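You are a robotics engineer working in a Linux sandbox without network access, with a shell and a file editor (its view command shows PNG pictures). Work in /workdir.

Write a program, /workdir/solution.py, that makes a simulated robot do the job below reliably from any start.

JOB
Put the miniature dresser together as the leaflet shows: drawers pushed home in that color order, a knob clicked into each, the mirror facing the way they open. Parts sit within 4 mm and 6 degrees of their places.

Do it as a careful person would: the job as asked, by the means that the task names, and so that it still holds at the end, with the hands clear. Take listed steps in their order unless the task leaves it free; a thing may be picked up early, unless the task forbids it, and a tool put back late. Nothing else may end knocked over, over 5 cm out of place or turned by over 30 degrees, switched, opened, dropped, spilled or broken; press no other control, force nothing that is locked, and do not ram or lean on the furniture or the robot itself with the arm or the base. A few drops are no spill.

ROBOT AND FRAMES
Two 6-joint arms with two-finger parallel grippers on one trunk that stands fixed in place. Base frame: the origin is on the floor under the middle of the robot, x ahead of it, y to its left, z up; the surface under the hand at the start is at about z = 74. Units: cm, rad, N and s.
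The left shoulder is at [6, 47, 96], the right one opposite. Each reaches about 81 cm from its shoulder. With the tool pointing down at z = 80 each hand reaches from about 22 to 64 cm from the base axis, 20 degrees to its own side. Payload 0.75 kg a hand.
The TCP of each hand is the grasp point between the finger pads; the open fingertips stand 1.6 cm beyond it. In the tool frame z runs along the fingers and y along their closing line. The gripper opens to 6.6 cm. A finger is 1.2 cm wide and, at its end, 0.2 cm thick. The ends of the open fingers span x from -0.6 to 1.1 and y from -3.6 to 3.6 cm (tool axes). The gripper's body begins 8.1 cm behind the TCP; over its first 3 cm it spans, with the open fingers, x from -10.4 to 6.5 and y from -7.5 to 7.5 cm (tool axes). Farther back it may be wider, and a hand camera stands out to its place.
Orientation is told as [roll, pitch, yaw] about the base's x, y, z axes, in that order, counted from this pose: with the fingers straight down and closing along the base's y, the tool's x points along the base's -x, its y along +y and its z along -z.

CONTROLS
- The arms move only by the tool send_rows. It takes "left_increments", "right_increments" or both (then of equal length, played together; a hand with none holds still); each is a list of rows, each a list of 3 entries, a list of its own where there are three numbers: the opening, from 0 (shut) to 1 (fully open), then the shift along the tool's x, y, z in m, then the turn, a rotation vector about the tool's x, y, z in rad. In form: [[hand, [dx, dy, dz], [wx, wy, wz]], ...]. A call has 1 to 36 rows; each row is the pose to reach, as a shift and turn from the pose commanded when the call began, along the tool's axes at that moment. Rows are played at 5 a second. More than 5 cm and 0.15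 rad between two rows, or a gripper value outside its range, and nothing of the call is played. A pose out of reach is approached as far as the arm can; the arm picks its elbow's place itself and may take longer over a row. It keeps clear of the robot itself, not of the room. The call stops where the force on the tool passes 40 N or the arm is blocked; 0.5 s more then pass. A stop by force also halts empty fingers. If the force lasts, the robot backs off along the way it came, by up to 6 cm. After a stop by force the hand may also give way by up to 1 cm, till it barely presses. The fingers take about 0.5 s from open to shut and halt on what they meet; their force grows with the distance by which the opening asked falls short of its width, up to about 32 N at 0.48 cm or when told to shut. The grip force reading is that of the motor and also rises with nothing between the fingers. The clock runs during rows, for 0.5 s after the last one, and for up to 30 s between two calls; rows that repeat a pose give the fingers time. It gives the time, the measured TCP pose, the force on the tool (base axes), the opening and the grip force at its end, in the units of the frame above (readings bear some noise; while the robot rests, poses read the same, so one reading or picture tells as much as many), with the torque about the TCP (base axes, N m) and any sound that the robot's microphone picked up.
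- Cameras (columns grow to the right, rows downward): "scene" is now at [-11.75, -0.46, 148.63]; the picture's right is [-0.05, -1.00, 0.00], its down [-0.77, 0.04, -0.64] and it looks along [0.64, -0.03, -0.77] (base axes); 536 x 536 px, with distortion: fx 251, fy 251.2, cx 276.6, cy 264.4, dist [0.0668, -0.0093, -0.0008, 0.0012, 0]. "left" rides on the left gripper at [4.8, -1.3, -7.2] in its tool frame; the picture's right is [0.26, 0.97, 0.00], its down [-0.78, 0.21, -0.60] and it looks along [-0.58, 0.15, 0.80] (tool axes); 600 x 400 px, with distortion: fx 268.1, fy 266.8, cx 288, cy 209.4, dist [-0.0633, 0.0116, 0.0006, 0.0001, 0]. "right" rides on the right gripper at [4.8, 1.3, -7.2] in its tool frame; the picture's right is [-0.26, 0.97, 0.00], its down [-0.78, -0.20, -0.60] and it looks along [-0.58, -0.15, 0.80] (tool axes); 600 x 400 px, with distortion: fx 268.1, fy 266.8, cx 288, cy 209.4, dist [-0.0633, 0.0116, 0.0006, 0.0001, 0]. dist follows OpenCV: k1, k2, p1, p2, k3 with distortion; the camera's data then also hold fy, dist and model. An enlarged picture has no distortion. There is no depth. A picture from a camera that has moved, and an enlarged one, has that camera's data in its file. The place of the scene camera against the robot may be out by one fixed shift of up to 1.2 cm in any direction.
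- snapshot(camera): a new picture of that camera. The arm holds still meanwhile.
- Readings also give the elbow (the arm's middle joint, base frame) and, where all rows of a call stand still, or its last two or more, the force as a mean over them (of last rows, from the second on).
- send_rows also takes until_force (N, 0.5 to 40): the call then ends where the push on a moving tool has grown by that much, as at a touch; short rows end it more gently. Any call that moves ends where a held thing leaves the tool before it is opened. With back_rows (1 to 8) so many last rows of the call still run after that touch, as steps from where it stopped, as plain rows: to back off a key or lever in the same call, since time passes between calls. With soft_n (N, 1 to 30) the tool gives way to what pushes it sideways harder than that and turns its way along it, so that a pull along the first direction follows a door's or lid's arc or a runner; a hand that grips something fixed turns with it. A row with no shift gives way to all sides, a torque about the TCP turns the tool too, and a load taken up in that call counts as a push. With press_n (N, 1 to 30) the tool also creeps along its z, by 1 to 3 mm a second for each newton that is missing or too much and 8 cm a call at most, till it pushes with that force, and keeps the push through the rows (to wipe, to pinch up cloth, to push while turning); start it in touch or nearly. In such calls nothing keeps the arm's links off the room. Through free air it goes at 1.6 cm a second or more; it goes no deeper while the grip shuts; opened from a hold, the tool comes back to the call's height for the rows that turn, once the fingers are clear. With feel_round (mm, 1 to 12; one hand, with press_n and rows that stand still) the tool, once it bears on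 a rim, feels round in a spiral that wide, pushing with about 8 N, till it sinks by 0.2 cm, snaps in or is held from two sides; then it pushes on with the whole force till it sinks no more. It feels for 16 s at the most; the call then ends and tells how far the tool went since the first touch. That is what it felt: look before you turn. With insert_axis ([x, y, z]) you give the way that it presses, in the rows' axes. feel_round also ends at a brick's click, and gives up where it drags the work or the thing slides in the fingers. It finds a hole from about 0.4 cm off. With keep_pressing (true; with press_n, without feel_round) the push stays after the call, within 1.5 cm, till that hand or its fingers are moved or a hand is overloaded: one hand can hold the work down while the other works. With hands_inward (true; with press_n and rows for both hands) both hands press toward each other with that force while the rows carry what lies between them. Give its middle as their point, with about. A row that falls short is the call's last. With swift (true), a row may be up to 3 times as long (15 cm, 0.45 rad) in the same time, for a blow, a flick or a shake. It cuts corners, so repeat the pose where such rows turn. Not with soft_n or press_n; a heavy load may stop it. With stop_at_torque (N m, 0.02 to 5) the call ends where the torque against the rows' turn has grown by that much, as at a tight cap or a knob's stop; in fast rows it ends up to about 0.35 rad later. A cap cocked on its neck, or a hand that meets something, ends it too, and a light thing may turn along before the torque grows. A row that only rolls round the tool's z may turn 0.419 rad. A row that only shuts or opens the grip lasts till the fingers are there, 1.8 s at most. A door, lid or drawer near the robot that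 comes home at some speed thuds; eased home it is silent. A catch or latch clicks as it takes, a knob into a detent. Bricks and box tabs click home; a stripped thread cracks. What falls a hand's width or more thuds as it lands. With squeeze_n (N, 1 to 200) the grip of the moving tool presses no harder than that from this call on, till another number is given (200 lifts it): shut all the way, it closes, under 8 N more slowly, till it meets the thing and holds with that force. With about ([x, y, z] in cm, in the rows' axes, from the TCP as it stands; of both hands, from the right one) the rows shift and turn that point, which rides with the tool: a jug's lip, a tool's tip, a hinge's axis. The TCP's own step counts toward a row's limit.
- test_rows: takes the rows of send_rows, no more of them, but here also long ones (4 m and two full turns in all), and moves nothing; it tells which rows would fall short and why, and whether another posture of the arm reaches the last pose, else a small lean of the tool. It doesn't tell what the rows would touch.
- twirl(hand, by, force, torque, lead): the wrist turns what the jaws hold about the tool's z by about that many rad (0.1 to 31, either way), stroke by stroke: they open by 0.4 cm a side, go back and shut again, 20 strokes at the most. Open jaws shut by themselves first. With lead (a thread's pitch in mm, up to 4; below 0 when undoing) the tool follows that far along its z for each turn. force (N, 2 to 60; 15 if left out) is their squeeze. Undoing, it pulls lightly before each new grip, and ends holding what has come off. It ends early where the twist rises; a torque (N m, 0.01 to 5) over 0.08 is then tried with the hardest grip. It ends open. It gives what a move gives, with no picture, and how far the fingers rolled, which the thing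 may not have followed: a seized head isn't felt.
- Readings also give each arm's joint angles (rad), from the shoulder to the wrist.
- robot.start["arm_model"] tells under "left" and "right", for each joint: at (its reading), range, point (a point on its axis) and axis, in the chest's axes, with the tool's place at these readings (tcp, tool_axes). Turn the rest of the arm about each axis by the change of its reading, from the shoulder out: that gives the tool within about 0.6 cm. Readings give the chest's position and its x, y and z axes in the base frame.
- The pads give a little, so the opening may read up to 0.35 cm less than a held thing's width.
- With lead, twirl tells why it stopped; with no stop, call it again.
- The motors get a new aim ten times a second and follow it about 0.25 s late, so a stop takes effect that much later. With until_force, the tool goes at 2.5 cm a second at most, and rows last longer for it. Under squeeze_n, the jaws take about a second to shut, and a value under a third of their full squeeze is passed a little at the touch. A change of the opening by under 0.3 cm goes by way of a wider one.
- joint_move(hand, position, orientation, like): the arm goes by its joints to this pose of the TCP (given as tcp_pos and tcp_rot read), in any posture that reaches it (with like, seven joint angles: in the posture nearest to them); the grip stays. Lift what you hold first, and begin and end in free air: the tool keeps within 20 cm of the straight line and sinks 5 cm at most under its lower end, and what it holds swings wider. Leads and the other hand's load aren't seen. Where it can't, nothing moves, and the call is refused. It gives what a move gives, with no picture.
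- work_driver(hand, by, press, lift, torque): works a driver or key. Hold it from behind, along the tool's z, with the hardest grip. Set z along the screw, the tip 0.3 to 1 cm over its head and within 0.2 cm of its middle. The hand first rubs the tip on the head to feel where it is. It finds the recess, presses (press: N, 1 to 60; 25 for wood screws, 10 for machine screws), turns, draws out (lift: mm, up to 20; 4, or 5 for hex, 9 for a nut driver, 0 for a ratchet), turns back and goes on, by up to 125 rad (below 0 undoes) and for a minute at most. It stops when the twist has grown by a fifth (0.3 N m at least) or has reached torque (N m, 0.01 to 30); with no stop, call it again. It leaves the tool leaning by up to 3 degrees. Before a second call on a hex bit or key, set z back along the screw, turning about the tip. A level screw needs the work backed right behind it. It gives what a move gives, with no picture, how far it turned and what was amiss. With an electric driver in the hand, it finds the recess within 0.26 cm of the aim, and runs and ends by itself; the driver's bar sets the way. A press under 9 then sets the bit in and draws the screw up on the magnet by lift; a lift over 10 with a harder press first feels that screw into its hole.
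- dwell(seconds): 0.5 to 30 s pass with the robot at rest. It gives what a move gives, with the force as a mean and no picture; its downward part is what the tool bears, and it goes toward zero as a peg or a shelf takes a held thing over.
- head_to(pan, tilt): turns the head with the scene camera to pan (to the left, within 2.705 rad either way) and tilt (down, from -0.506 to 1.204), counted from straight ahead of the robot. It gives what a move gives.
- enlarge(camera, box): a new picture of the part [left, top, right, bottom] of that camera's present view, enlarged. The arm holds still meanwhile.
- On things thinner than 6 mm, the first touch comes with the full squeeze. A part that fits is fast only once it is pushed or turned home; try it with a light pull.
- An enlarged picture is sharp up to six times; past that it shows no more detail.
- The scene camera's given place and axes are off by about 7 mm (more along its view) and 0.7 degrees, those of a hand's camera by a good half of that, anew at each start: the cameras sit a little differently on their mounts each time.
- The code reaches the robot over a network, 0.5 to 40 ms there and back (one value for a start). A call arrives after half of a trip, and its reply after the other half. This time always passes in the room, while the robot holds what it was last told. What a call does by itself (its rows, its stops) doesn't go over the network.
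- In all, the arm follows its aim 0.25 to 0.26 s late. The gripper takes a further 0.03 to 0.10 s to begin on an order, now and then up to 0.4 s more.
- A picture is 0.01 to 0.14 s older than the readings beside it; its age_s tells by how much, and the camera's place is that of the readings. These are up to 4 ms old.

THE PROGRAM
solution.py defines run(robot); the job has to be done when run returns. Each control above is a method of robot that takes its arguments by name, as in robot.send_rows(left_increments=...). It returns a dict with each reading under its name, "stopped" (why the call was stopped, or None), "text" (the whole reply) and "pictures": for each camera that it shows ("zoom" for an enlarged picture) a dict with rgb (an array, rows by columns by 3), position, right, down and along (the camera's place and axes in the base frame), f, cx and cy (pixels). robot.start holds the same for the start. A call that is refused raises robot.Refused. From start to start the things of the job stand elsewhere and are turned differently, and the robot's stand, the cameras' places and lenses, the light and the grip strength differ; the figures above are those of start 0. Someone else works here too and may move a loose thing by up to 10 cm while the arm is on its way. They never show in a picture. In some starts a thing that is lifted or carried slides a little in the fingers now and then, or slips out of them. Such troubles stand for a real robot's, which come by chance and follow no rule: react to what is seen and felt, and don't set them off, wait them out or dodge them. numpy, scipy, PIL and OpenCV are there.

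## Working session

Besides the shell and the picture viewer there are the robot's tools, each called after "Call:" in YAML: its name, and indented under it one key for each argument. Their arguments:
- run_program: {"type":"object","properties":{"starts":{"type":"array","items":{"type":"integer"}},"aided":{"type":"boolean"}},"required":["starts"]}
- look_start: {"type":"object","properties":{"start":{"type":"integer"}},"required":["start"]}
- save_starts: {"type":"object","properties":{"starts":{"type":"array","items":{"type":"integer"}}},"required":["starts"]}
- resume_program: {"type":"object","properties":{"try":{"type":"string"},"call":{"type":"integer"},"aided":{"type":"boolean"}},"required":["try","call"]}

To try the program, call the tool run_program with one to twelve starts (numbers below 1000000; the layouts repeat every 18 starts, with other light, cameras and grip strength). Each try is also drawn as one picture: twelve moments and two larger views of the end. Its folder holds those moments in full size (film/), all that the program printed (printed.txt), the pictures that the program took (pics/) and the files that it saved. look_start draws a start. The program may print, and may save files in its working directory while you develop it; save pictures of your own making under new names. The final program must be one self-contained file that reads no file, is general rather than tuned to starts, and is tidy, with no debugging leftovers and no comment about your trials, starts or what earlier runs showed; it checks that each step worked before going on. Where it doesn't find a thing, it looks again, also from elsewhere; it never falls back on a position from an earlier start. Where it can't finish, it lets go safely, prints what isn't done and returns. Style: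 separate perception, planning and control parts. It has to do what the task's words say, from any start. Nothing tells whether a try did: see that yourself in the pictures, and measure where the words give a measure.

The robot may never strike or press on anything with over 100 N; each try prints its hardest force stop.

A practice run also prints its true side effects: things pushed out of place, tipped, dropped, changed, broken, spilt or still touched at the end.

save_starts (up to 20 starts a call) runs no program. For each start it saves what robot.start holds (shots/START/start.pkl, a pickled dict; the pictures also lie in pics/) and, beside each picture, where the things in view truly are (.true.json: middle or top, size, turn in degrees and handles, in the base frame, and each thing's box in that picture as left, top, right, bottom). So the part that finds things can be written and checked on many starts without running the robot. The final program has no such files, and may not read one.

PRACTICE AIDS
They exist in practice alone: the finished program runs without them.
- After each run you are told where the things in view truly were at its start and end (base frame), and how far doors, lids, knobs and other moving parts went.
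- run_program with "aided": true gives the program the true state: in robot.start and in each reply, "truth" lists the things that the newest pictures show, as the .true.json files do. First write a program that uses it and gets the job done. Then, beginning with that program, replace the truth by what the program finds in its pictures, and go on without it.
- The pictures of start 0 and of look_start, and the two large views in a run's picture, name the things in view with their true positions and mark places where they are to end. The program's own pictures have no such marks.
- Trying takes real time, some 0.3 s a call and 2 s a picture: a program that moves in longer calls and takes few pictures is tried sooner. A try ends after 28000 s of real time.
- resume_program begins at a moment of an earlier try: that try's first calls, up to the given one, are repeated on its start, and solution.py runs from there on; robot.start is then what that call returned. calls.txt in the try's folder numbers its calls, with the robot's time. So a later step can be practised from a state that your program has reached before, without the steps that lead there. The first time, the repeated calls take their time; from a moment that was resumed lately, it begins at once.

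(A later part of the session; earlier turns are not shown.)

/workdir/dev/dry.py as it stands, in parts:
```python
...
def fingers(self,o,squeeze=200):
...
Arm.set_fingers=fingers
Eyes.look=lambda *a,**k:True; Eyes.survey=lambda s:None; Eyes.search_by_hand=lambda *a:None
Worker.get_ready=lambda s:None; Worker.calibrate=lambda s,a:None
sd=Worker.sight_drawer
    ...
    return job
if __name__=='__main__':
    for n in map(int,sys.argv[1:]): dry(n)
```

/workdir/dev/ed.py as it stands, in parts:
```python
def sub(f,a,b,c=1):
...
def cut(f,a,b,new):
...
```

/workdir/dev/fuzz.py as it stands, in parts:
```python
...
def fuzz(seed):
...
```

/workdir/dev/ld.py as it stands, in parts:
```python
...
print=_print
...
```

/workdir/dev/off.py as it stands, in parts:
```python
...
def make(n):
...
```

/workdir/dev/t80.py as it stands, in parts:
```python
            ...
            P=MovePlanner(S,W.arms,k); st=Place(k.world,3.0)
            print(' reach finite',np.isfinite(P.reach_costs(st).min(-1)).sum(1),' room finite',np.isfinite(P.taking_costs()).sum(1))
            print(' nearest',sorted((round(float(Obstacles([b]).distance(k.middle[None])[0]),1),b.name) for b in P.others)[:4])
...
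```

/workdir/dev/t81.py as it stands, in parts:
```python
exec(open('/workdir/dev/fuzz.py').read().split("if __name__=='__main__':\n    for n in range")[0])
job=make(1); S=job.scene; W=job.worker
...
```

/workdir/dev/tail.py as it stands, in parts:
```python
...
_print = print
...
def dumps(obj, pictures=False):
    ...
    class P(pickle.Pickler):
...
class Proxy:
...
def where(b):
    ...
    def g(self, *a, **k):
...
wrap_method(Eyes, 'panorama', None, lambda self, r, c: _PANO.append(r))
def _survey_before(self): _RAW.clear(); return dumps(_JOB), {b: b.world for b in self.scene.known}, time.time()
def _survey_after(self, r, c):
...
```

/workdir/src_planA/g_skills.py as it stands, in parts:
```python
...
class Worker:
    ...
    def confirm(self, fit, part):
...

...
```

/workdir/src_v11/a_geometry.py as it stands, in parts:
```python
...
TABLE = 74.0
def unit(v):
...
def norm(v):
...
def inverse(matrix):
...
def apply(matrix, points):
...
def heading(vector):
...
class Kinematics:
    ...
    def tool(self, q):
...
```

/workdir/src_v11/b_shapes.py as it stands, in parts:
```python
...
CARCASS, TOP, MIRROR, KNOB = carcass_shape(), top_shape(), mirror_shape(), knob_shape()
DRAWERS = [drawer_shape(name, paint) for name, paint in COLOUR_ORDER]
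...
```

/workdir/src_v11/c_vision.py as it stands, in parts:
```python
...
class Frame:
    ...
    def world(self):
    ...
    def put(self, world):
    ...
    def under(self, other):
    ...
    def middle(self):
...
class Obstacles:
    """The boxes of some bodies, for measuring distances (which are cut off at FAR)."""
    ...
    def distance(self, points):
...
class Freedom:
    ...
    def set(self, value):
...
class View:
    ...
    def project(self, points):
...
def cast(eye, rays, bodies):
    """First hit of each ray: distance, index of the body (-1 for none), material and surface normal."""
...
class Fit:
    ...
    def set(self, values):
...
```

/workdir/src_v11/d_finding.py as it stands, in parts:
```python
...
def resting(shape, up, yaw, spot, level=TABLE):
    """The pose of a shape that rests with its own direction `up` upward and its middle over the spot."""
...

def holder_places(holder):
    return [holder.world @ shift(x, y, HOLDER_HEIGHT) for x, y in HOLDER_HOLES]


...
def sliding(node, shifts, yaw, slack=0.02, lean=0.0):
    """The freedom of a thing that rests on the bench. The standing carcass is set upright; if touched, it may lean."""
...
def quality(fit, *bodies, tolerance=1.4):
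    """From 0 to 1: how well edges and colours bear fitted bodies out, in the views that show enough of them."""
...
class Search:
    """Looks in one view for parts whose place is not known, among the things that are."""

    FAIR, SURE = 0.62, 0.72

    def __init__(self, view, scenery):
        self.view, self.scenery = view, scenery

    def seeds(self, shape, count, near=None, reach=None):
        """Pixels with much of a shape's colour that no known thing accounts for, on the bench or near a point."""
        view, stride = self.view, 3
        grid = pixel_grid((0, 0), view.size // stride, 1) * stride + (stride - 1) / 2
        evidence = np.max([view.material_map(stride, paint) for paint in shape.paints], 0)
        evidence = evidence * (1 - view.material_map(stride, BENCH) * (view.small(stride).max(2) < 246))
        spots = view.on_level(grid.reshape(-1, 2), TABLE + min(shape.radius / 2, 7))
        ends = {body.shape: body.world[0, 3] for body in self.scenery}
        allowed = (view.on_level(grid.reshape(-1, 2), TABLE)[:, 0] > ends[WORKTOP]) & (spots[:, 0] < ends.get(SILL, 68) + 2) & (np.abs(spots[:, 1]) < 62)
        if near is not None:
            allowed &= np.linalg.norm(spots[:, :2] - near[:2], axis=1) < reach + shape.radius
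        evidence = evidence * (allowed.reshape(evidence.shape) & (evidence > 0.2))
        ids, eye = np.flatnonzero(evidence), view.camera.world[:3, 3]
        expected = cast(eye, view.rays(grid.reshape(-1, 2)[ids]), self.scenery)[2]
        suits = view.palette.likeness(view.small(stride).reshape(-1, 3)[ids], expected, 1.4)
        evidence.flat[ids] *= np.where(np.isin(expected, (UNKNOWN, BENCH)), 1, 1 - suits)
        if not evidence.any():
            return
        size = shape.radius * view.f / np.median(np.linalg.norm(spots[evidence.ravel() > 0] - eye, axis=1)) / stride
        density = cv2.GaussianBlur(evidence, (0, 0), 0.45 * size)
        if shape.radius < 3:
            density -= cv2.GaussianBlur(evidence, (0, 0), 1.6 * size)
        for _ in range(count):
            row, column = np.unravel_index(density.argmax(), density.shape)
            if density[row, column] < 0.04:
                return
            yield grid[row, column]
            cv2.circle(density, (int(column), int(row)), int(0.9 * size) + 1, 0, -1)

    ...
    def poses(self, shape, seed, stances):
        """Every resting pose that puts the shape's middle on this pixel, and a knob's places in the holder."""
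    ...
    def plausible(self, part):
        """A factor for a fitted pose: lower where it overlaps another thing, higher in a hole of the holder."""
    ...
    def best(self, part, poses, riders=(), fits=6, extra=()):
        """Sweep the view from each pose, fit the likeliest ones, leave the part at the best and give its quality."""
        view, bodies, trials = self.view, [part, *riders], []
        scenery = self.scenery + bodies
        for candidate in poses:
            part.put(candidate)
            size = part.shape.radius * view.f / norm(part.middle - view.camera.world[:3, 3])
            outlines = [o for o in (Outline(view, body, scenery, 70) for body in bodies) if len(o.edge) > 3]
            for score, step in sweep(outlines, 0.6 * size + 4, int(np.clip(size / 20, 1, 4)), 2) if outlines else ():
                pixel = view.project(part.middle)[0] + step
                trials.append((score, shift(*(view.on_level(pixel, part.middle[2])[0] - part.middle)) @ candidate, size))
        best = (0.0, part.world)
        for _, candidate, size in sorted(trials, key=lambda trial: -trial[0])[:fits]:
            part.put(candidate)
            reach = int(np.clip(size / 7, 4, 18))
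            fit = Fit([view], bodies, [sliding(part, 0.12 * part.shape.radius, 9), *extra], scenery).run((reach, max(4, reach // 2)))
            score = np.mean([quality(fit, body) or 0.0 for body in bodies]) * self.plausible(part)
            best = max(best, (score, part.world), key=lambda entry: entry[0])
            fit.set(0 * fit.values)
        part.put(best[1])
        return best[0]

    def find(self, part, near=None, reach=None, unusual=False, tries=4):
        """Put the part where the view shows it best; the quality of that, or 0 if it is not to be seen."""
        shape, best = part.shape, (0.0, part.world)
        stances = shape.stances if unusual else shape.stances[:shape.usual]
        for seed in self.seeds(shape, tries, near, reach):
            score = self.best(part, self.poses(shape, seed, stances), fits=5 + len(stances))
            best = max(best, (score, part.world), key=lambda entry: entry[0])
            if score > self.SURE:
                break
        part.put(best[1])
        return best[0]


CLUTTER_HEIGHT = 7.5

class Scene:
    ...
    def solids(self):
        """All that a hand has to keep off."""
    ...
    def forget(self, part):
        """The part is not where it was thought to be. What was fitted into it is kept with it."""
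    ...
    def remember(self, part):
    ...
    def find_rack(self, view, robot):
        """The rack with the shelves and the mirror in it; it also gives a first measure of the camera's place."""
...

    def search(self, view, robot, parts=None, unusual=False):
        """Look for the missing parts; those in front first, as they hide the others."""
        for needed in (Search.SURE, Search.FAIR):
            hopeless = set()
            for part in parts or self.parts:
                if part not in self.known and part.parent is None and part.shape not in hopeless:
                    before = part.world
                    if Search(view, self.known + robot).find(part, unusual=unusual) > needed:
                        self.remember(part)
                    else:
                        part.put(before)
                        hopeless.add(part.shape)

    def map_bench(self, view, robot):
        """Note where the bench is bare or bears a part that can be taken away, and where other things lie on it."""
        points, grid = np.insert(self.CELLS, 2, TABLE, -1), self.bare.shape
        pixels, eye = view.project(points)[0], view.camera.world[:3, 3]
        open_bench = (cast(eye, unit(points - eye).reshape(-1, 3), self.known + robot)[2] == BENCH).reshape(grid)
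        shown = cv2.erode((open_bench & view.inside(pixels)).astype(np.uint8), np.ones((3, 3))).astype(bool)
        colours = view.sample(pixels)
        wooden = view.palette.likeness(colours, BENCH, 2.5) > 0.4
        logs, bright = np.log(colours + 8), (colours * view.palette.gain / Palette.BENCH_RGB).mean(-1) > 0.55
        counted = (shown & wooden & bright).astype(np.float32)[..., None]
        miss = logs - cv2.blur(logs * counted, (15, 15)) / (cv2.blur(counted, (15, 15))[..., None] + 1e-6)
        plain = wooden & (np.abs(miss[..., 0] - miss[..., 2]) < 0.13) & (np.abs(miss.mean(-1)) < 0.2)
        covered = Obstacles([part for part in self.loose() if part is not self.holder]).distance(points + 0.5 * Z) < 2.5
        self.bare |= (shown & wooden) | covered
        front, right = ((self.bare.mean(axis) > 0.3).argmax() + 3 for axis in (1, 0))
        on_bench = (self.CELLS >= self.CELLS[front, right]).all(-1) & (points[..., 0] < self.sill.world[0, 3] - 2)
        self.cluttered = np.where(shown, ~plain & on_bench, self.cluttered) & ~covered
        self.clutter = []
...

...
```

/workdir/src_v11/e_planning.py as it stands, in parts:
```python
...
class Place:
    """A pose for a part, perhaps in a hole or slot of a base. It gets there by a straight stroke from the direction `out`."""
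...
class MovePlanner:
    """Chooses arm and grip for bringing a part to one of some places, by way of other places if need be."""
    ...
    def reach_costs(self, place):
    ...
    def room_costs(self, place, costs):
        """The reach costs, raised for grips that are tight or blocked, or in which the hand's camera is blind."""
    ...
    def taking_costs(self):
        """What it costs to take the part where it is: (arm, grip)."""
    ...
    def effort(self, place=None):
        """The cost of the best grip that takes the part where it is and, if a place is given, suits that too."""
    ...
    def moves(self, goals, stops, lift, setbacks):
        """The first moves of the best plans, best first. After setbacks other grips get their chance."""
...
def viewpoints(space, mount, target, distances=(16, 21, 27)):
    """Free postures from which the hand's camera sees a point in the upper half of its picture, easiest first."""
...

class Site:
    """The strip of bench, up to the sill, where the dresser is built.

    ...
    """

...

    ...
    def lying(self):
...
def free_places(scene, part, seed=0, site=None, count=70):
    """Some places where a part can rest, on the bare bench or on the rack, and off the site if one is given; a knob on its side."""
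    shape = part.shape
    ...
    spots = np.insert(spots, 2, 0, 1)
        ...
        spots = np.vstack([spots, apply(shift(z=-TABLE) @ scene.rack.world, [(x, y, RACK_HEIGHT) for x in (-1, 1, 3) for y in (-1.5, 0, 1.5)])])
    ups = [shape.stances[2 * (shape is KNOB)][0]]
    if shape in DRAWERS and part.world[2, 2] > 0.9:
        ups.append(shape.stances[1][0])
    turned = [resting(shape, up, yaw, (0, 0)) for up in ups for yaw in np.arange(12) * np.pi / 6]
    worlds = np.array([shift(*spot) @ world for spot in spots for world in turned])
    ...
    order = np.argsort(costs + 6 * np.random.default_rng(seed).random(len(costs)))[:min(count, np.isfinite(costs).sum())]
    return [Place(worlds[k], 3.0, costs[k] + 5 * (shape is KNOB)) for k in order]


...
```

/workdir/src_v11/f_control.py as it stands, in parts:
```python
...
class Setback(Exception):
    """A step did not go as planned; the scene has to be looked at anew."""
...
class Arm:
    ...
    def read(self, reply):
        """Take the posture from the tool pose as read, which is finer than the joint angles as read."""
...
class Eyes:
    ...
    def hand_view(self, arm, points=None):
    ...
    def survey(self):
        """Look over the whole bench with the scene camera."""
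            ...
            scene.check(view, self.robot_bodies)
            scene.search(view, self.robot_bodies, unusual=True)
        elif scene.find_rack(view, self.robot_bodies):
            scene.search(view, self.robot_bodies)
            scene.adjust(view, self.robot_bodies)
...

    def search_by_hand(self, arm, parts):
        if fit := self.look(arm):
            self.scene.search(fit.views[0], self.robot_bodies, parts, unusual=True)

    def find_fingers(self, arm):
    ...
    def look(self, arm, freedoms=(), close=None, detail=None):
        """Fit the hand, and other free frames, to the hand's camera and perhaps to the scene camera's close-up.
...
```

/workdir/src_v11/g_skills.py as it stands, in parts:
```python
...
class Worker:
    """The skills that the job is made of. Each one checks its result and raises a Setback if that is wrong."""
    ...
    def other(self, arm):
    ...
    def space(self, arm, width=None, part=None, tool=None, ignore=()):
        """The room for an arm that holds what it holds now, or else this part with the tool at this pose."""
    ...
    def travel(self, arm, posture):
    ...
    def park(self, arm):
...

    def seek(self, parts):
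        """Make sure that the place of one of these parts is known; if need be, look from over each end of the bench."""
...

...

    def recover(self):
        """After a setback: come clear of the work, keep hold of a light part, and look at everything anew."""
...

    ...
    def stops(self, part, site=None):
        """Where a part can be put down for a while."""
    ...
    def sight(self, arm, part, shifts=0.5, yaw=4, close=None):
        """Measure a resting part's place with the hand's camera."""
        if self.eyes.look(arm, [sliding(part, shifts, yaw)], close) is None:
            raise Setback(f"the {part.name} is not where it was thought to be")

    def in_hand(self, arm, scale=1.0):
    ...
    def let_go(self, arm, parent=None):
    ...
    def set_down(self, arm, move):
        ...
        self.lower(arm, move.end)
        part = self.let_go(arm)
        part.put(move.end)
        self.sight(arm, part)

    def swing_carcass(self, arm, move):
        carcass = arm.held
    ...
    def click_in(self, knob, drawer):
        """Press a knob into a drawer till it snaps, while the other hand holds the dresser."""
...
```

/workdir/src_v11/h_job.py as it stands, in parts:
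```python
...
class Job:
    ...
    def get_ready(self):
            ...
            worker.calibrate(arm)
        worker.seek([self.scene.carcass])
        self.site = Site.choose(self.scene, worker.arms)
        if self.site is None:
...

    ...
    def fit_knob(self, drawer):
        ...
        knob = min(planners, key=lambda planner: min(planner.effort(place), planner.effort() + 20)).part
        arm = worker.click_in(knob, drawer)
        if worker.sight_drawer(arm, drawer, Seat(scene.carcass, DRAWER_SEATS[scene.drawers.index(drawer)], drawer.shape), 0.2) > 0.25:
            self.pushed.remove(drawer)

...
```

```bash
cd /workdir; cat > /tmp/e1.py <<'E'
exec(open('/workdir/dev/ed.py').read())
sub('d','''    """Looks in one view for parts whose place is not known, among the things that are."""

    FAIR, SURE = 0.62, 0.72

    def __init__(self, view, scenery):
        self.view, self.scenery = view, scenery
''','''    """Looks in one view for parts whose place is not known, among the things that are.

    `closer` gives an enlarged view of some points. What looks like a small part is judged in that.
    """

    FAINT, FAIR, SURE = 0.45, 0.62, 0.72

    def __init__(self, view, scenery, closer=None):
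        self.view, self.scenery, self.closer = view, scenery, closer
''')
sub('d','''            score = np.mean([quality(fit, body) or 0.0 for body in bodies]) * self.plausible(part)
''','''            scores = [score for body in bodies if (score := quality(fit, body)) is not None]
            score = np.mean(scores or 0.0) * self.plausible(part)
''')
cut('d','    def find(self, part, near=None','CLUTTER_HEIGHT = 7.5','''    def confirm(self, part):
        """The quality of the best pose, about where the part is now, in an enlarged view."""
        closer = Search(self.closer(part.middle + 4 * np.vstack([np.eye(3), -np.eye(3)])), self.scenery)
        return closer.best(part, [part.world, *closer.poses(part.shape, closer.view.project(part.middle)[0], part.shape.stances)])

    def find(self, part, riders=(), unusual=False):
        """Put the part where the view shows it best; the quality of that, or 0 if it is not to be seen."""
        shape, best = part.shape, (0.0, part.world)
        stances = shape.stances if unusual else shape.stances[:shape.usual]
        for seed in self.seeds(shape, 4):
            score = self.best(part, self.poses(shape, seed, stances), riders, 5 + len(stances))
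            if shape.radius < 3 and self.FAINT < score < self.SURE + 0.1:
                score = self.confirm(part)
            best = max(best, (score, part.world), key=lambda entry: entry[0])
            if score > self.SURE:
                break
        part.put(best[1])
        return best[0]


''')
sub('d','''    def seeds(self, shape, count, near=None, reach=None):
        """Pixels with much of a shape's colour that no known thing accounts for, on the bench or near a point."""''','''    def seeds(self, shape, count):
        """Pixels over the bench with much of a shape's colour that no known thing accounts for."""''')
sub('d','''        if near is not None:
            allowed &= np.linalg.norm(spots[:, :2] - near[:2], axis=1) < reach + shape.radius
''','')
cut('d','    def search(self, view, robot, parts=None','    def map_bench','''    def missing(self):
        return [part for part in self.parts if part not in self.known and part.parent is None]

    def search(self, view, robot, closer, unusual=False):
        """Look for the missing parts; those in front first, as they hide the others."""
        for needed in (Search.SURE, Search.FAIR):
            hopeless = set()
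            for part in self.missing():
                if part.shape not in hopeless and (needed == Search.SURE or part.shape.radius > 3):
                    before, riders = part.world, [body for body in self.parts if body is not part and body.under(part)]
                    if Search(view, self.known + robot, closer).find(part, riders, unusual) > needed:
                        self.remember(part)
                    else:
                        part.put(before)
                        hopeless.add(part.shape)

    def open_spots(self):
        """Points just over the bench where a small part could lie."""
        spots = np.insert(self.CELLS[::2, ::2].reshape(-1, 2), 2, TABLE + 1.2, 1)
        across = self.CELLS[0, self.bare.mean(0) > 0.2, 1]
        spots = spots[(spots[:, 0] > self.bench.world[0, 3]) & (spots[:, 1] > across.min()) & (spots[:, 1] < across.max())]
        return spots[Obstacles([body for body in self.solids() if body is not self.bench]).distance(spots) > 0.9]

    def in_sight(self, eye, spots):
        return cast(eye, unit(spots - eye), self.known)[0] > np.linalg.norm(spots - eye, axis=1)

''')
sub('f','''            scene.search(view, self.robot_bodies, unusual=True)
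        elif scene.find_rack(view, self.robot_bodies):
            scene.search(view, self.robot_bodies)''','''            scene.search(view, self.robot_bodies, self.close_up, unusual=True)
        elif scene.find_rack(view, self.robot_bodies):
            scene.search(view, self.robot_bodies, self.close_up)''')
sub('f','''    def search_by_hand(self, arm, parts):
        if fit := self.look(arm):
            self.scene.search(fit.views[0], self.robot_bodies, parts, unusual=True)
''','''    def search_by_hand(self, arm):
        fit = self.look(arm)
        self.scene.search(fit.views[0] if fit else self.hand_view(arm), self.robot_bodies, partial(self.hand_view, arm), unusual=True)
''')
cut('g','    def seek(self, parts):','    def recover(self):','''    def look_around(self, spots, enough, views):
        """Search these spots of the bench with the hands' cameras, the largest patch first, till `enough` holds."""
        for _ in range(views):
            if enough() or len(spots) < 3:
                return
            near = np.linalg.norm(spots[:, None] - spots, axis=2) < 9
            patch = near[near.sum(1).argmax()]
            options = [(arm, posture, spots_shown(self.scene, arm.model.tool(posture) @ arm.mount, spots)) for arm in self.arms if not arm.held
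                       for posture in viewpoints(self.space(arm), arm.mount, spots[patch].mean(0), (22, 30))[:40]]
            if options:
                arm, posture, shown = max(options, key=lambda option: option[2].sum())
                with suppress(Setback):
                    self.park(self.other(arm))
                    self.travel(arm, posture)
                    self.eyes.search_by_hand(arm)
                patch = shown if shown.sum() > 2 else patch
            spots = spots[~patch]

    def look_behind(self, enough):
        """Search where the scene camera cannot see."""
        spots = self.scene.open_spots()
        self.look_around(spots[~self.scene.in_sight(self.eyes.camera.world[:3, 3], spots)], enough, 6)

    def seek(self, parts):
        """Make sure that the place of one of these parts is known, and give those of which it is."""
        def found():
            return [part for part in parts if part in self.scene.known]

        if not found():
            self.survey()
            self.look_behind(found)
            self.look_around(self.scene.open_spots(), found, 8)
        if not found():
            raise Setback(f"the {parts[0].name} is not to be found")
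        return found()

''')
sub('e','''class Site:
    """The strip''','''def spots_shown(scene, camera, spots):
    """Which of the spots a hand's camera at this pose shows, near enough and clear of its fingers."""
    x, y, z = apply(inverse(camera), spots).T
    return (np.abs(x) < 0.8 * z) & (y > -0.65 * z) & (y < 0.05 * z) & (z < 36) & scene.in_sight(camera[:3, 3], spots)


class Site:
    """The strip''')
sub('g','''        if self.eyes.look(arm, [sliding(part, shifts, yaw)], close) is None:
            raise''','''        if self.eyes.look(arm, [sliding(part, shifts, yaw)], close) is None:
            self.scene.forget(part)
            raise''')
sub('h','''        worker.seek([self.scene.carcass])
        self.site''','''        worker.look_behind(lambda: not self.scene.missing())
        worker.seek([self.scene.carcass])
        self.site''')
sub('t','''dumps(_JOB), {b''','''dumps(_JOB), {b''')
E
python /tmp/e1.py; head -30 src/a_geometry.py; sed -n 165,196p src/c_vision.py
```

```text
import copy
import itertools
import math
from contextlib import suppress
from functools import partial

import cv2
import numpy as np
from scipy.spatial import ConvexHull
from scipy.spatial.transform import Rotation

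# ======================================================================================
# Geometry (centimetres and radians; poses are 4 x 4 matrices in the base frame)
# ======================================================================================

X, Y, Z = np.eye(3)
TABLE = 74.0


def unit(v):
    v = np.asarray(v, float)
    return v / (np.linalg.norm(v, axis=-1, keepdims=True) + 1e-12)


def norm(v):
    return float(np.linalg.norm(v))


def skew(v):
    return np.array([[0, -v[2], v[1]], [v[2], 0, -v[0]], [-v[1], v[0], 0]], float)
def cast(eye, rays, bodies):
    """First hit of each ray: distance, index of the body (-1 for none), material and surface normal."""
    count = len(rays)
    distance, owner = np.full(count, 1e4), np.full(count, -1)
    material, normal = np.zeros(count, int), np.zeros((count, 3))

    def near(start, ways, centre, radius):
        to_centre = centre - start
        along = ways @ to_centre
        return np.flatnonzero((to_centre @ to_centre - along * along < radius * radius) & (along > -radius))

    for index, body in enumerate(bodies):
        world, shape = body.world, body.shape
        chosen = near(eye, rays, apply(world, shape.centre), shape.radius)
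        if not len(chosen):
            continue
        start, ways = (eye - world[:3, 3]) @ world[:3, :3], rays[chosen] @ world[:3, :3]
        for piece in shape.pieces:
            some = near(start, ways, piece.centre, piece.radius)
            if not len(some):
                continue
            slope = ways[some] @ piece.normals.T
            crossing = (piece.offsets - piece.normals @ start) / np.where(slope == 0, 1e-12, slope)
            entries = np.where(slope < 0, crossing, -1e9)
            face, entry = entries.argmax(1), entries.max(1)
            hit = (entry < np.where(slope >= 0, crossing, 1e9).min(1)) & (entry > 0) & (entry < distance[chosen[some]])
            ids = chosen[some[hit]]
            distance[ids], owner[ids], material[ids] = entry[hit], index, piece.material
            normal[ids] = piece.normals[face[hit]] @ world[:3, :3].T
    return distance, owner, material, normal
```

```bash
cd /workdir; cat > /tmp/e2.py <<'E'
exec(open('/workdir/dev/ed.py').read())
sub('g','''        """Measure a resting part's place with the hand's camera."""
        if self.eyes.look(arm, [sliding(part, shifts, yaw)], close) is None:
            self.scene.forget(part)
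''','''        """Measure a resting part's place with the hand's camera. A knob that this does not bear out is sought anew."""
        if self.eyes.look(arm, [sliding(part, shifts, yaw)], close) is None:
            if part.shape is KNOB:
                self.scene.forget(part)
''')
sub('g','''        part = self.let_go(arm)
        part.put(move.end)
        self.sight(arm, part)
''','''        part = self.let_go(arm)
        part.put(settled(part.shape, move.end))
        with suppress(Setback):
            self.sight(arm, part)
''')
sub('d','''def holder_places(holder):''','''def settled(shape, world):
    """Where a part comes to rest that is let go at this pose: a knob on its side tips onto its flange."""
    if shape is not KNOB:
        return world
    return resting(KNOB, KNOB.stances[2][0], 0, apply(world, KNOB.centre)) 


def holder_places(holder):''')
E
python - <<'E'
exec(open('/workdir/dev/ld.py').read())
w=resting(KNOB,KNOB.stances[2][0],0,(0,0)); print(w.round(2)); print(resting(KNOB,unit((1,0,-0.25)),0,(0,0)).round(2))
import inspect; 
E
grep -n "^def heading" -A3 src/a_geometry.py; grep -n "^def frame" -A6 src/a_geometry.py
```

```text
[[ 0.    1.    0.    0.  ]
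 [-0.22  0.    0.98 -0.58]
 [ 0.98  0.    0.22 74.63]
 [ 0.    0.    0.    1.  ]]
[[ 0.    1.    0.    0.  ]
 [ 0.24  0.    0.97 -0.57]
 [ 0.97  0.   -0.24 75.24]
 [ 0.    0.    0.    1.  ]]
111:def heading(vector):
112-    return math.atan2(vector[1], vector[0])
113-
114-
76:def frame(z_axis, x_hint, position=(0, 0, 0)):
77-    """Pose with this z axis and an x axis as near to the hint as can be."""
78-    z_axis = unit(z_axis)
79-    x_axis = unit(np.asarray(x_hint, float) - z_axis * np.dot(x_hint, z_axis))
80-    return pose(np.c_[x_axis, np.cross(z_axis, x_axis), z_axis], position)
81-
82-
```

```bash
cd /workdir; cat >> /tmp/e2.py <<'E'
sub('d','''    return resting(KNOB, KNOB.stances[2][0], 0, apply(world, KNOB.centre)) 
''','''    return resting(KNOB, KNOB.stances[2][0], heading(world[:, 2]) - np.pi / 2, apply(world, KNOB.centre))


def on_its_head(part):
    return part.shape is KNOB and part.parent is None and part.world[2, 2] < -0.5
''')
sub('e','''    ups = [shape.stances[2 * (shape is KNOB)][0]]
''','''    ups = [unit((1, 0, -0.25)) if on_its_head(part) else shape.stances[2 * (shape is KNOB)][0]]
''')
sub('h','''        arm = worker.click_in(knob, drawer)
''','''        if on_its_head(knob):
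            return worker.put_aside(knob, self.site)
        arm = worker.click_in(knob, drawer)
''')
E
python /tmp/e2.py; sed -i 's/Eyes.search_by_hand=lambda \*a:None/Eyes.search_by_hand=lambda *a:None; Eyes.face_bench=lambda s:None/; s/Worker.get_ready=lambda s:None/Worker.get_ready=lambda s:setattr(s.eyes,"camera",Frame(shift(-11,0,148)))/' dev/dry.py
cat > dev/t82.py <<'E'
exec(open('/workdir/dev/fuzz.py').read().split("if __name__=='__main__':\n    for n in range")[0])
pa=Worker.put_aside
def put_aside(s,part,site):
    try: return pa(s,part,site)
    except NoPlan:
        S=s.scene; P=MovePlanner(S,s.arms,part); g=s.stops(part,site)
        _print('NoPlan',where(part),'carcass',where(S.carcass),'effort',P.effort(),'goals',len(g),'moves',len(list(itertools.islice(P.moves(g,s.stops(part),3.0,0),40))))
        _print(' reach finite',np.isfinite(P.reach_costs(Place(part.world,3.0)).min(-1)).sum(1),' nearest',sorted((round(float(Obstacles([b]).distance(part.middle[None])[0]),1),b.name) for b in P.others)[:4])
        raise
Worker.put_aside=put_aside
for n in map(int,sys.argv[1:]): fuzz(n)
E
export OMP_NUM_THREADS=1 OPENBLAS_NUM_THREADS=1; (python dev/t82.py 3 5 18 19 > /tmp/f1.txt 2>&1 &) ; timeout 550 python dev/t82.py 9 10 11 21; sleep 20; cat /tmp/f1.txt
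```

```text
9 OK  site (26.0, 2.0) grL blL knR caL shR shR shR caL toR <moved> toR* toR crL grL teL* teLw-0.4 blLw0.5 knR knR knR knR knR miR 50s  
10 OK  site (26.0, 2.0) teL knR caR shR shR shR caL toR crL grLs teL* teLw-0.4 blL* blLw0.5 knR <moved> knR knR knR knR knR miR 63s  
11 OK  site (21.0, -8.0) crL blL caR <moved> caR shR shR shR caR toR crL grL teL* teLw-0.4 blLw0.5 knR knR knR knR knR miR 50s  
NoPlan knob [53.3  7.6 75.4] z[0. 0. 1.] x[0.81 0.59 0.  ] carcass carcass [45.6 13.2 85.7] z[0. 0. 1.] x[-0.33 -0.95  0.  ] effort inf goals 74 moves 0
 reach finite [28 10]  nearest [(1.4, 'bench'), (4.0, 'carcass'), (6.2, 'sill'), (8.0, 'blue')]
NoPlan knob [53.3  7.6 75.4] z[0. 0. 1.] x[0.81 0.59 0.  ] carcass carcass [45.6 13.2 85.7] z[0. 0. 1.] x[-0.33 -0.95  0.  ] effort inf goals 73 moves 0
 reach finite [28 10]  nearest [(1.4, 'bench'), (4.0, 'carcass'), (6.2, 'sill'), (8.0, 'blue')]
NoPlan knob [53.3  7.6 75.4] z[0. 0. 1.] x[0.81 0.59 0.  ] carcass carcass [45.6 13.2 85.7] z[0. 0. 1.] x[-0.33 -0.95  0.  ] effort inf goals 72 moves 0
 reach finite [28 10]  nearest [(1.4, 'bench'), (4.0, 'carcass'), (6.2, 'sill'), (8.0, 'blue')]
NoPlan knob [53.3  7.6 75.4] z[0. 0. 1.] x[0.81 0.59 0.  ] carcass carcass [32.7  7.  79. ] z[ 1.   -0.   -0.02] x[ 0. -1.  0.] effort 3.850543596242808 goals 72 moves 0
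 reach finite [28 10]  nearest [(1.4, 'bench'), (6.2, 'sill'), (8.0, 'blue'), (8.0, 'carcass')]
21 BAD site (21.0, 7.0) knR knR caL shR shR shR caL toR crL grL teLw0.5 blL* blLw0.5 knR knR knR 102s ["fit the cream drawer's knob: no way to move the knob"] 
3 OK  site (21.0, 3.0) teL knR caL shR shR shR caR toR* toR crL grL teLw0.2 blLw0.5 knR knR <moved> knR knR knR knR miR 54s  
NoPlan knob [53.7 10.2 75.4] z[0. 0. 1.] x[ 0.54 -0.84  0.  ] carcass carcass [43.1  7.6 85.7] z[0. 0. 1.] x[-0.36  0.93  0.  ] effort inf goals 73 moves 0
 reach finite [28  0]  nearest [(1.4, 'bench'), (5.7, 'carcass'), (5.8, 'sill'), (8.0, 'blue')]
NoPlan knob [53.7 10.2 75.4] z[0. 0. 1.] x[ 0.54 -0.84  0.  ] carcass carcass [32.7  7.  79. ] z[ 1.   -0.   -0.02] x[ 0. -1.  0.] effort 3.8025669881766415 goals 73 moves 0
 reach finite [28  0]  nearest [(1.4, 'bench'), (5.8, 'sill'), (8.0, 'blue'), (8.0, 'carcass')]
5 BAD site (21.0, 7.0) knL knR caL* caL shR shR shR caL toR crL grL teLw0.2 blLw0.5 <moved> blLw0.5 knR knR knL 94s ["fit the cream drawer's knob: no way to move the knob"] 
NoPlan knob [54.1  2.2 75.4] z[0. 0. 1.] x[-0.93  0.36  0.  ] carcass carcass [43.9  0.5 85.7] z[0. 0. 1.] x[-0.98  0.19  0.  ] effort inf goals 74 moves 0
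 reach finite [24 18]  nearest [(1.4, 'bench'), (3.0, 'carcass'), (5.4, 'sill'), (8.0, 'blue')]
NoPlan knob [48.5 -8.  75.4] z[0. 0. 1.] x[0.15 0.99 0.  ] carcass carcass [43.9  0.5 85.7] z[0. 0. 1.] x[-0.98  0.19  0.  ] effort inf goals 74 moves 0
 reach finite [16 30]  nearest [(1.4, 'bench'), (2.4, 'carcass'), (4.1, 'rack'), (5.4, 'shelf')]
NoPlan knob [54.1  2.2 75.4] z[0. 0. 1.] x[-0.93  0.36  0.  ] carcass carcass [32.7  2.  79. ] z[ 1.   -0.   -0.02] x[ 0. -1.  0.] effort 4.207445667489084 goals 74 moves 0
 reach finite [24 18]  nearest [(1.4, 'bench'), (5.4, 'sill'), (8.0, 'blue'), (8.0, 'carcass')]
18 BAD site (21.0, 2.0) caL* caL shR shR shR caR toR crL grL teL* teLw-0.4 blL* blLw0.5 knR knR knR 82s ["fit the cream drawer's knob: no way to move the knob"] 
```

```bash
cd /workdir; cat > /tmp/e3.py <<'E'
exec(open('/workdir/dev/ed.py').read())
cut('e','    ups = [unit((1, 0, -0.25))','    turned = [resting','''    ups = [shape.stances[2 * (shape is KNOB)][0]]
    if shape in DRAWERS and part.world[2, 2] > 0.9:
        ups.append(shape.stances[1][0])
    if shape is KNOB and site is not None:
        ups.append(unit((1, 0, 0.65 if part.world[2, 2] > 0 else -0.25)))
''')
sub('e','''    """Some places where a part can rest, on the bare bench or on the rack, and off the site if one is given; a knob on its side."""''','''    """Some places where a part can rest, on the bare bench or on the rack, and off the site if one is given.

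    A knob is laid on its side, or let go aslant so that it tips onto it.
    """''')
sub('e','''    return [Place(worlds[k], 3.0, costs[k] + 5 * (shape is KNOB)) for k in order]''','''    return [Place(worlds[k], 3.0, costs[k] + (shape is KNOB) * (4 + 5 * abs(worlds[k, 2, 2]))) for k in order]''')
E
python /tmp/e3.py
export OMP_NUM_THREADS=1 OPENBLAS_NUM_THREADS=1; (python dev/t82.py 5 18 1 23 > /tmp/f1.txt 2>&1 &) ; timeout 550 python dev/t82.py 21 3 28 16 | cut -c1-260; sleep 20; cat /tmp/f1.txt | cut -c1-260
```

```text
NoPlan knob [53.3  7.6 75.4] z[0. 0. 1.] x[0.81 0.59 0.  ] carcass carcass [45.6 13.2 85.7] z[0. 0. 1.] x[-0.33 -0.95  0.  ] effort inf goals 74 moves 0
 reach finite [28 10]  nearest [(1.4, 'bench'), (4.0, 'carcass'), (6.2, 'sill'), (8.0, 'blue')]
NoPlan knob [53.3  7.6 75.4] z[0. 0. 1.] x[0.81 0.59 0.  ] carcass carcass [45.6 13.2 85.7] z[0. 0. 1.] x[-0.33 -0.95  0.  ] effort inf goals 73 moves 0
 reach finite [28 10]  nearest [(1.4, 'bench'), (4.0, 'carcass'), (6.2, 'sill'), (8.0, 'blue')]
NoPlan knob [53.3  7.6 75.4] z[0. 0. 1.] x[0.81 0.59 0.  ] carcass carcass [45.6 13.2 85.7] z[0. 0. 1.] x[-0.33 -0.95  0.  ] effort inf goals 72 moves 0
 reach finite [28 10]  nearest [(1.4, 'bench'), (4.0, 'carcass'), (6.2, 'sill'), (8.0, 'blue')]
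NoPlan knob [53.3  7.6 75.4] z[0. 0. 1.] x[0.81 0.59 0.  ] carcass carcass [32.7  7.  79. ] z[ 1.   -0.   -0.02] x[ 0. -1.  0.] effort 3.850543596242808 goals 72 moves 0
 reach finite [28 10]  nearest [(1.4, 'bench'), (6.2, 'sill'), (8.0, 'blue'), (8.0, 'carcass')]
21 BAD site (21.0, 7.0) knR knR caL shR shR shR caL toR crL grL teLw0.5 blL* blLw0.5 knR knR knR 104s ["fit the cream drawer's knob: no way to move the knob"] 
3 OK  site (21.0, 3.0) teL knR caL shR shR shR caR toR* toR crL grL teLw0.2 blLw0.5 knR knR <moved> knR knR knR knR* knR miR 62s  
NoPlan knob [55.5 -3.3 75.4] z[0. 0. 1.] x[0.48 0.88 0.  ] carcass carcass [45.2  7.3 85.7] z[0. 0. 1.] x[-0.95 -0.31  0.  ] effort inf goals 74 moves 0
 reach finite [16 22]  nearest [(1.4, 'bench'), (3.5, 'knob'), (3.8, 'rack'), (4.8, 'shelf')]
NoPlan knob [37.7 -1.  74.8] z[ 0.3  -0.93  0.22] x[-0.07  0.21  0.98] carcass carcass [45.2  7.3 85.7] z[0. 0. 1.] x[-0.95 -0.31  0.  ] effort inf goals 74 moves 0
 reach finite [16 34]  nearest [(0.8, 'bench'), (3.0, 'carcass'), (6.1, 'rack'), (8.0, 'blue')]
NoPlan knob [48.5 -0.7 75.4] z[0. 0. 1.] x[ 0.75 -0.66  0.  ] carcass carcass [45.2  7.3 85.7] z[0. 0. 1.] x[-0.95 -0.31  0.  ] effort inf goals 74 moves 0
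 reach finite [24 26]  nearest [(1.4, 'bench'), (2.4, 'knob'), (3.6, 'carcass'), (6.4, 'rack')]
NoPlan knob [52.   0.2 74.8] z[0.26 0.94 0.22] x[-0.06 -0.21  0.98] carcass carcass [45.2  7.3 85.7] z[0. 0. 1.] x[-0.95 -0.31  0.  ] effort inf goals 74 moves 0
 reach finite [20 16]  nearest [(0.8, 'bench'), (2.5, 'knob'), (3.8, 'carcass'), (3.9, 'knob')]
NoPlan knob [52.   0.2 74.8] z[0.26 0.94 0.22] x[-0.06 -0.21  0.98] carcass carcass [37.7 10.  79. ] z[ 1.   -0.   -0.02] x[ 0. -1.  0.] effort inf goals 74 moves 0
 reach finite [20 16]  nearest [(0.8, 'bench'), (2.5, 'knob'), (3.9, 'knob'), (4.6, 'carcass')]
28 OK  site (26.0, 10.0) blL caL shR shR shR knR caL toR* toR crL grL teL* teLw-0.4 <moved> teLw0.2 blL* blLw0.5 knR knR knR knR* knL miR 105s  
NoPlan teal [57.7 -6.2 78.5] z[-0.99 -0.13  0.  ] x[-0.13  0.99  0.  ] carcass carcass [41.4 -6.9 85.7] z[0. 0. 1.] x[ 0.91 -0.42  0.  ] effort inf goals 70 moves 0
 reach finite [ 0 29]  nearest [(4.5, 'bench'), (6.7, 'sill'), (8.0, 'blue'), (8.0, 'carcass')]
NoPlan teal [57.7 -6.2 78.5] z[-0.99 -0.13  0.  ] x[-0.13  0.99  0.  ] carcass carcass [41.4 -6.9 85.7] z[0. 0. 1.] x[ 0.91 -0.42  0.  ] effort inf goals 70 moves 0
 reach finite [ 0 29]  nearest [(4.5, 'bench'), (6.7, 'sill'), (8.0, 'blue'), (8.0, 'carcass')]
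NoPlan teal [57.7 -6.2 78.5] z[-0.99 -0.13  0.  ] x[-0.13  0.99  0.  ] carcass carcass [37.7 -8.  79. ] z[ 1.   -0.   -0.02] x[ 0. -1.  0.] effort inf goals 70 moves 0
 reach finite [ 0 29]  nearest [(4.5, 'bench'), (6.7, 'sill'), (8.0, 'blue'), (8.0, 'carcass')]
16 BAD site (26.0, -8.0) knR caR shR shR shR caR toR crL grL* grL 32s ['fit the teal drawer: no way to move the teal'] 
NoPlan knob [53.7 10.2 75.4] z[0. 0. 1.] x[ 0.54 -0.84  0.  ] carcass carcass [43.1  7.6 85.7] z[0. 0. 1.] x[-0.36  0.93  0.  ] effort inf goals 73 moves 0
 reach finite [28  0]  nearest [(1.4, 'bench'), (5.7, 'carcass'), (5.8, 'sill'), (8.0, 'blue')]
NoPlan knob [53.7 10.2 75.4] z[0. 0. 1.] x[ 0.54 -0.84  0.  ] carcass carcass [32.7  7.  79. ] z[ 1.   -0.   -0.02] x[ 0. -1.  0.] effort 3.8025669881766415 goals 73 moves 0
 reach finite [28  0]  nearest [(1.4, 'bench'), (5.8, 'sill'), (8.0, 'blue'), (8.0, 'carcass')]
5 BAD site (21.0, 7.0) knL(8s) knR caL* caL shR shR shR caL toR crL grL teLw0.2 blLw0.5 <moved> blLw0.5 knR knR knL 99s ["fit the cream drawer's knob: no way to move the knob"] 
NoPlan knob [54.1  2.2 75.4] z[0. 0. 1.] x[-0.93  0.36  0.  ] carcass carcass [43.9  0.5 85.7] z[0. 0. 1.] x[-0.98  0.19  0.  ] effort inf goals 74 moves 0
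 reach finite [24 18]  nearest [(1.4, 'bench'), (3.0, 'carcass'), (5.4, 'sill'), (8.0, 'blue')]
NoPlan knob [48.5 -8.  75.4] z[0. 0. 1.] x[0.15 0.99 0.  ] carcass carcass [43.9  0.5 85.7] z[0. 0. 1.] x[-0.98  0.19  0.  ] effort inf goals 74 moves 0
 reach finite [16 30]  nearest [(1.4, 'bench'), (2.4, 'carcass'), (4.1, 'rack'), (5.4, 'shelf')]
NoPlan knob [54.1  2.2 75.4] z[0. 0. 1.] x[-0.93  0.36  0.  ] carcass carcass [32.7  2.  79. ] z[ 1.   -0.   -0.02] x[ 0. -1.  0.] effort 4.207445667489084 goals 74 moves 0
 reach finite [24 18]  nearest [(1.4, 'bench'), (5.4, 'sill'), (8.0, 'blue'), (8.0, 'carcass')]
18 BAD site (21.0, 2.0) caL* caL shR shR shR caR toR crL grL teL* teLw-0.4 blL* blLw0.5 knR knR knR 85s ["fit the cream drawer's knob: no way to move the knob"] 
NoPlan green [48.7  2.8 78.5] z[ 0.93 -0.36  0.  ] x[-0.36 -0.93  0.  ] carcass carcass [37.2  2.9 85.7] z[0. 0. 1.] x[-0.95  0.31  0.  ] effort inf goals 70 moves 0
 reach finite [22 16]  nearest [(4.3, 'carcass'), (4.5, 'bench'), (8.0, 'blue'), (8.0, 'clutter')]
NoPlan green [48.7  2.8 78.5] z[ 0.93 -0.36  0.  ] x[-0.36 -0.93  0.  ] carcass carcass [37.2  2.9 85.7] z[0. 0. 1.] x[-0.95  0.31  0.  ] effort inf goals 70 moves 0
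 reach finite [22 16]  nearest [(4.3, 'carcass'), (4.5, 'bench'), (8.0, 'blue'), (8.0, 'clutter')]
NoPlan green [48.7  2.8 78.5] z[ 0.93 -0.36  0.  ] x[-0.36 -0.93  0.  ] carcass carcass [37.2  2.9 85.7] z[0. 0. 1.] x[-0.95  0.31  0.  ] effort inf goals 47 moves 0
 reach finite [22 16]  nearest [(4.3, 'carcass'), (4.5, 'bench'), (8.0, 'blue'), (8.0, 'clutter')]
1 BAD site (21.0, 11.0) teL blL caL shR shR shR grR caL 28s ['fit the top: no way to move the top'] 
23 OK  site (26.0, 5.0) teL <moved> teL blL knR knL knR caL shR shR shR caL toR* toR crL grL teLw-0.4 blL* blLw0.5 knR knR knR knR miR 60s  
```

```bash
cd /workdir; cat > dev/t83.py <<'E'
exec(open('/workdir/dev/fuzz.py').read().split("if __name__=='__main__':\n    for n in range")[0])
job=make(1); S=job.scene; W=job.worker
for d in S.drawers+S.knobs[1:]+[S.top]:
    if d in S.known: S.known.remove(d)
site=Site(21,2); S.carcass.put(site.lying()); k=S.knobs[0]
r=S.rack.world[:3,3]; print(r)
k.put(resting(KNOB,Z,0.3,(54.1,2.2)))
P=MovePlanner(S,W.arms,k); st=W.stops(k,site)
tk=P.taking_costs(); print('take',[(int(a),int(g),float(round(tk[a,g],1))) for a,g in zip(*np.where(np.isfinite(tk)))])
print([ (i,np.round(g.tool[:3,2],2).tolist(),np.round(g.tool[:3,0],2).tolist()) for i,g in enumerate(P.grips)][:10])
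for pl in st[:24]:
    rc=P.reach_costs(pl); a=np.isfinite(rc.min(-1)).copy(); c=P.room_costs(pl,rc).min(-1)
    print(pl.world[:3,3].round(1),pl.world[:3,2].round(2),'room',np.flatnonzero(np.isfinite(c[0])),np.flatnonzero(np.isfinite(c[1])))
E
python dev/t83.py
```

```text
[ 42.88 -18.7   74.  ]
take [(0, 7, 3.9), (0, 8, 5.2), (0, 9, 3.8), (0, 20, 3.8), (0, 21, 5.2), (0, 22, 3.9)]
[(0, [0.0, -0.94, -0.34], [0.0, -0.34, 0.94]), (1, [0.0, -0.94, -0.34], [0.0, 0.34, -0.94]), (2, [0.0, -0.87, -0.5], [0.0, -0.5, 0.87]), (3, [0.0, -0.87, -0.5], [0.0, 0.5, -0.87]), (4, [0.0, -0.77, -0.64], [0.0, -0.64, 0.77]), (5, [0.0, -0.77, -0.64], [0.0, 0.64, -0.77]), (6, [0.0, -0.64, -0.77], [0.0, -0.77, 0.64]), (7, [0.0, -0.64, -0.77], [0.0, 0.77, -0.64]), (8, [0.0, -0.5, -0.87], [0.0, -0.87, 0.5]), (9, [0.0, -0.5, -0.87], [0.0, 0.87, -0.5])]
[ 32.5 -35.7  75.2] [0. 0. 1.] room [] [ 3  4  5  6  7  8  9 10 11 12 13 14 15 16 17 18 19 20 21 22 23 24 25 26]
[ 32.5 -30.7  75.2] [0. 0. 1.] room [] [ 3  4  5  6  7  8  9 10 11 12 13 14 15 16 17 18 19 20 21 22 23 24 25 26]
[ 37.5 -35.7  75.2] [0. 0. 1.] room [] [ 3  4  5  6  7  8  9 10 11 12 13 14 15 16 17 18 19 20 21 22 23 24 25 26]
[ 37.5 -30.7  75.2] [0. 0. 1.] room [] [ 3  4  5  6  7  8  9 10 11 12 13 14 15 16 17 18 19 20 21 22 23 24 25 26]
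[44.3 18.9 74.6] [ 0.42 -0.73  0.54] room [ 0  1  2  3  4  5  6  7 22 23 24 25 26 27 28 29 37 38] []
[50.5 21.9 74.6] [0.   0.98 0.22] room [] []
[48.  18.2 74.6] [0.85 0.49 0.22] room [ 0 29 37 38] []
[42.2 18.  74.6] [0.49 0.85 0.22] room [ 0  1  2  3  4  5  6  7 22 23 24 25 26 27 28 29] []
[40.7 22.1 74.6] [-0.42  0.73  0.54] room [ 0  1  2  3  4  5  6  7  8 21 22 23 24 25 26 27 28 29] []
[36.1 18.3 74.6] [0.73 0.42 0.54] room [ 0  1  2  3  4  5  6  7  8  9 10 11 12 17 18 19 20 21 22 23 24 25 26 27 28 29] []
[42.9 20.3 74.6] [-0.73  0.42  0.54] room [ 0  2  3  4  5  6  7 13 16 22 23 24 25 26 27 29] []
[50.  22.8 74.6] [ 0.85 -0.49  0.22] room [37 38] []
[49.  20.5 74.6] [-0.84  0.    0.54] room [ 1  3  4  5  6  7  8  9 10 11 12 13 14 15 16 17 18 19 20 21 22 23 24 25 26 28] []
[48.7 22.9 74.6] [-0.42 -0.73  0.54] room [ 1  2  3  4  5  6  7  8 10 19 21 22 23 24 25 26 27 28] []
[38.7 20.9 74.6] [-0.42 -0.73  0.54] room [ 0  1  2  3  4  5  6  8 21 23 24 25 26 27 28 29 37 38] []
[48.2 20.  74.6] [0.49 0.85 0.22] room [ 0 29 37 38] []
[46.5 19.1 74.6] [-0.   -0.98  0.22] room [ 0  1  2 27 28 29 33 35 36 37 38 39 40 42] []
[50.2 18.  74.6] [0.49 0.85 0.22] room [37 38] []
[38.8 19.  74.6] [-0.49 -0.85  0.22] room [ 0  1  2 27 28 29 33 34 35 36 37 38 39 40 41 42] []
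[32.1 18.7 74.6] [ 0.73 -0.42  0.54] room [ 0  1  2  3  4  5  6  7 22 23 24 25 26 27 28 29] []
[51.  20.2 74.6] [-0.85  0.49  0.22] room [ 2  4 25 27] []
[46.1 20.3 74.6] [0.73 0.42 0.54] room [ 0  1  2  3  4  6 23 25 26 27 28 29 37 38] []
[46.5 21.  74.6] [-0.   -0.84  0.54] room [ 0  1  2  3  4  5  6  8 21 23 24 25 26 27 28 29 37 38] []
[38.5 21.1 74.6] [-0.   -0.98  0.22] room [ 0  1  2 27 28 29 37 38] []
```

```bash
cd /workdir; cat > dev/t82.py <<'E'
exec(open('/workdir/dev/fuzz.py').read().split("if __name__=='__main__':\n    for n in range")[0])
pa=Worker.put_aside
def put_aside(s,part,site):
    try: return pa(s,part,site)
    except NoPlan:
        S=s.scene; P=MovePlanner(S,s.arms,part); g=s.stops(part,site)
        if np.isfinite(P.effort()):
            tk=P.taking_costs(); _print('take',[(int(a),int(g),float(round(tk[a,g],1))) for a,g in zip(*np.where(np.isfinite(tk)))])
            _print(np.array([p.world[:2,3] for p in g]).round(0).tolist())
            _print([where(d) for d in S.drawers])
            for c in (200,600):
                t=time.time(); g=free_places(S,part,0,site,c); _print(c,len(g),next(P.moves(g,(),3.0,0),None),time.time()-t)
            sys.exit()
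        raise
Worker.put_aside=put_aside
for n in map(int,sys.argv[1:]): fuzz(n)
E
export OMP_NUM_THREADS=1 OPENBLAS_NUM_THREADS=1; (python dev/t82.py 18 > /tmp/f1.txt 2>&1 &) ; timeout 550 python dev/t82.py 21 ; sleep 10; cat /tmp/f1.txt
```

```text
take [(0, 9, 3.6), (0, 20, 3.6)]
[[33.0, -26.0], [33.0, -21.0], [51.0, 24.0], [52.0, 24.0], [50.0, 26.0], [53.0, 22.0], [52.0, 25.0], [52.0, 25.0], [27.0, -7.0], [52.0, 24.0], [50.0, 24.0], [49.0, 24.0], [53.0, 24.0], [51.0, 27.0], [53.0, 24.0], [48.0, 26.0], [27.0, -13.0], [51.0, 26.0], [29.0, 44.0], [27.0, 43.0], [29.0, 45.0], [53.0, 27.0], [52.0, 26.0], [28.0, 42.0], [48.0, 24.0], [28.0, 48.0], [29.0, 49.0], [51.0, 26.0], [27.0, 47.0], [53.0, 28.0], [50.0, 29.0], [28.0, -11.0], [27.0, 45.0], [29.0, -5.0], [29.0, 43.0], [51.0, 28.0], [50.0, 28.0], [28.0, 46.0], [55.0, 24.0], [53.0, 24.0], [29.0, 51.0], [26.0, -11.0], [26.0, 46.0], [29.0, 42.0], [50.0, 26.0], [27.0, 50.0], [26.0, 41.0], [26.0, 46.0], [50.0, 28.0], [30.0, 41.0], [28.0, 43.0], [28.0, 50.0], [54.0, 34.0], [26.0, -9.0], [26.0, -11.0], [28.0, 50.0], [50.0, 27.0], [27.0, -6.0], [26.0, -11.0], [54.0, 28.0], [46.0, 24.0], [28.0, -5.0], [52.0, 22.0], [27.0, -6.0], [52.0, 28.0], [29.0, -14.0], [28.0, -12.0], [27.0, -9.0], [55.0, 36.0], [29.0, 50.0], [53.0, 25.0], [33.0, 40.0]]
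['cream [39.4 30.9 78.5] z[0.84 0.54 0.  ] x[ 0.54 -0.84  0.  ]', 'green [29.9 28.4 78.5] z[-0.97  0.26  0.  ] x[0.26 0.97 0.  ]', 'teal [30.4 18.5 78.5] z[ 0.07 -1.    0.  ] x[-1.   -0.07  0.  ]', 'blue [47.6 40.1 78.5] z[1.   0.04 0.  ] x[ 0.04 -1.    0.  ]']
200 200 <__main__.Move object at 0x7f38c23be690> 15.605819702148438
600 600 <__main__.Move object at 0x7f38c23be690> 47.314728021621704
take [(0, 9, 4.0), (0, 20, 4.0)]
[[33.0, -36.0], [33.0, -31.0], [38.0, -36.0], [38.0, -31.0], [52.0, 19.0], [50.0, 18.0], [53.0, 18.0], [48.0, 18.0], [53.0, 30.0], [52.0, 18.0], [53.0, 18.0], [52.0, 19.0], [50.0, 34.0], [54.0, 18.0], [52.0, 33.0], [52.0, 19.0], [50.0, 19.0], [51.0, 35.0], [52.0, 19.0], [52.0, 21.0], [51.0, 19.0], [50.0, 34.0], [55.0, 19.0], [54.0, 19.0], [28.0, 47.0], [53.0, 19.0], [52.0, 35.0], [52.0, 30.0], [52.0, 30.0], [28.0, 48.0], [53.0, 32.0], [54.0, 19.0], [52.0, 34.0], [26.0, 46.0], [49.0, 18.0], [50.0, 33.0], [52.0, 35.0], [27.0, 47.0], [53.0, 18.0], [53.0, 28.0], [51.0, 18.0], [54.0, 19.0], [26.0, 52.0], [27.0, 49.0], [55.0, 28.0], [27.0, -11.0], [29.0, 52.0], [28.0, 49.0], [28.0, 45.0], [51.0, 18.0], [54.0, 20.0], [26.0, 53.0], [27.0, 51.0], [54.0, 26.0], [55.0, 27.0], [55.0, 20.0], [50.0, 32.0], [28.0, 45.0], [52.0, 22.0], [55.0, 31.0], [28.0, 46.0], [51.0, 20.0], [53.0, 26.0], [27.0, 50.0], [53.0, 22.0], [50.0, 34.0], [50.0, 18.0], [27.0, -23.0], [46.0, 19.0], [54.0, 22.0], [27.0, -9.0], [53.0, 26.0], [51.0, 19.0], [55.0, 20.0]]
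['cream [31.2 19.7 78.5] z[-0.76  0.65  0.  ] x[0.65 0.76 0.  ]', 'green [28.1 31.2 78.5] z[-0.97 -0.23  0.  ] x[-0.23  0.97  0.  ]', 'teal [37.6 16.8 78.5] z[ 0.73 -0.68  0.  ] x[-0.68 -0.73  0.  ]', 'blue [44.1 28.4 78.5] z[0.88 0.48 0.  ] x[ 0.48 -0.88  0.  ]']
200 200 <__main__.Move object at 0x7f374379cb90> 17.690013885498047
600 600 <__main__.Move object at 0x7f3743752690> 50.76181244850159
```

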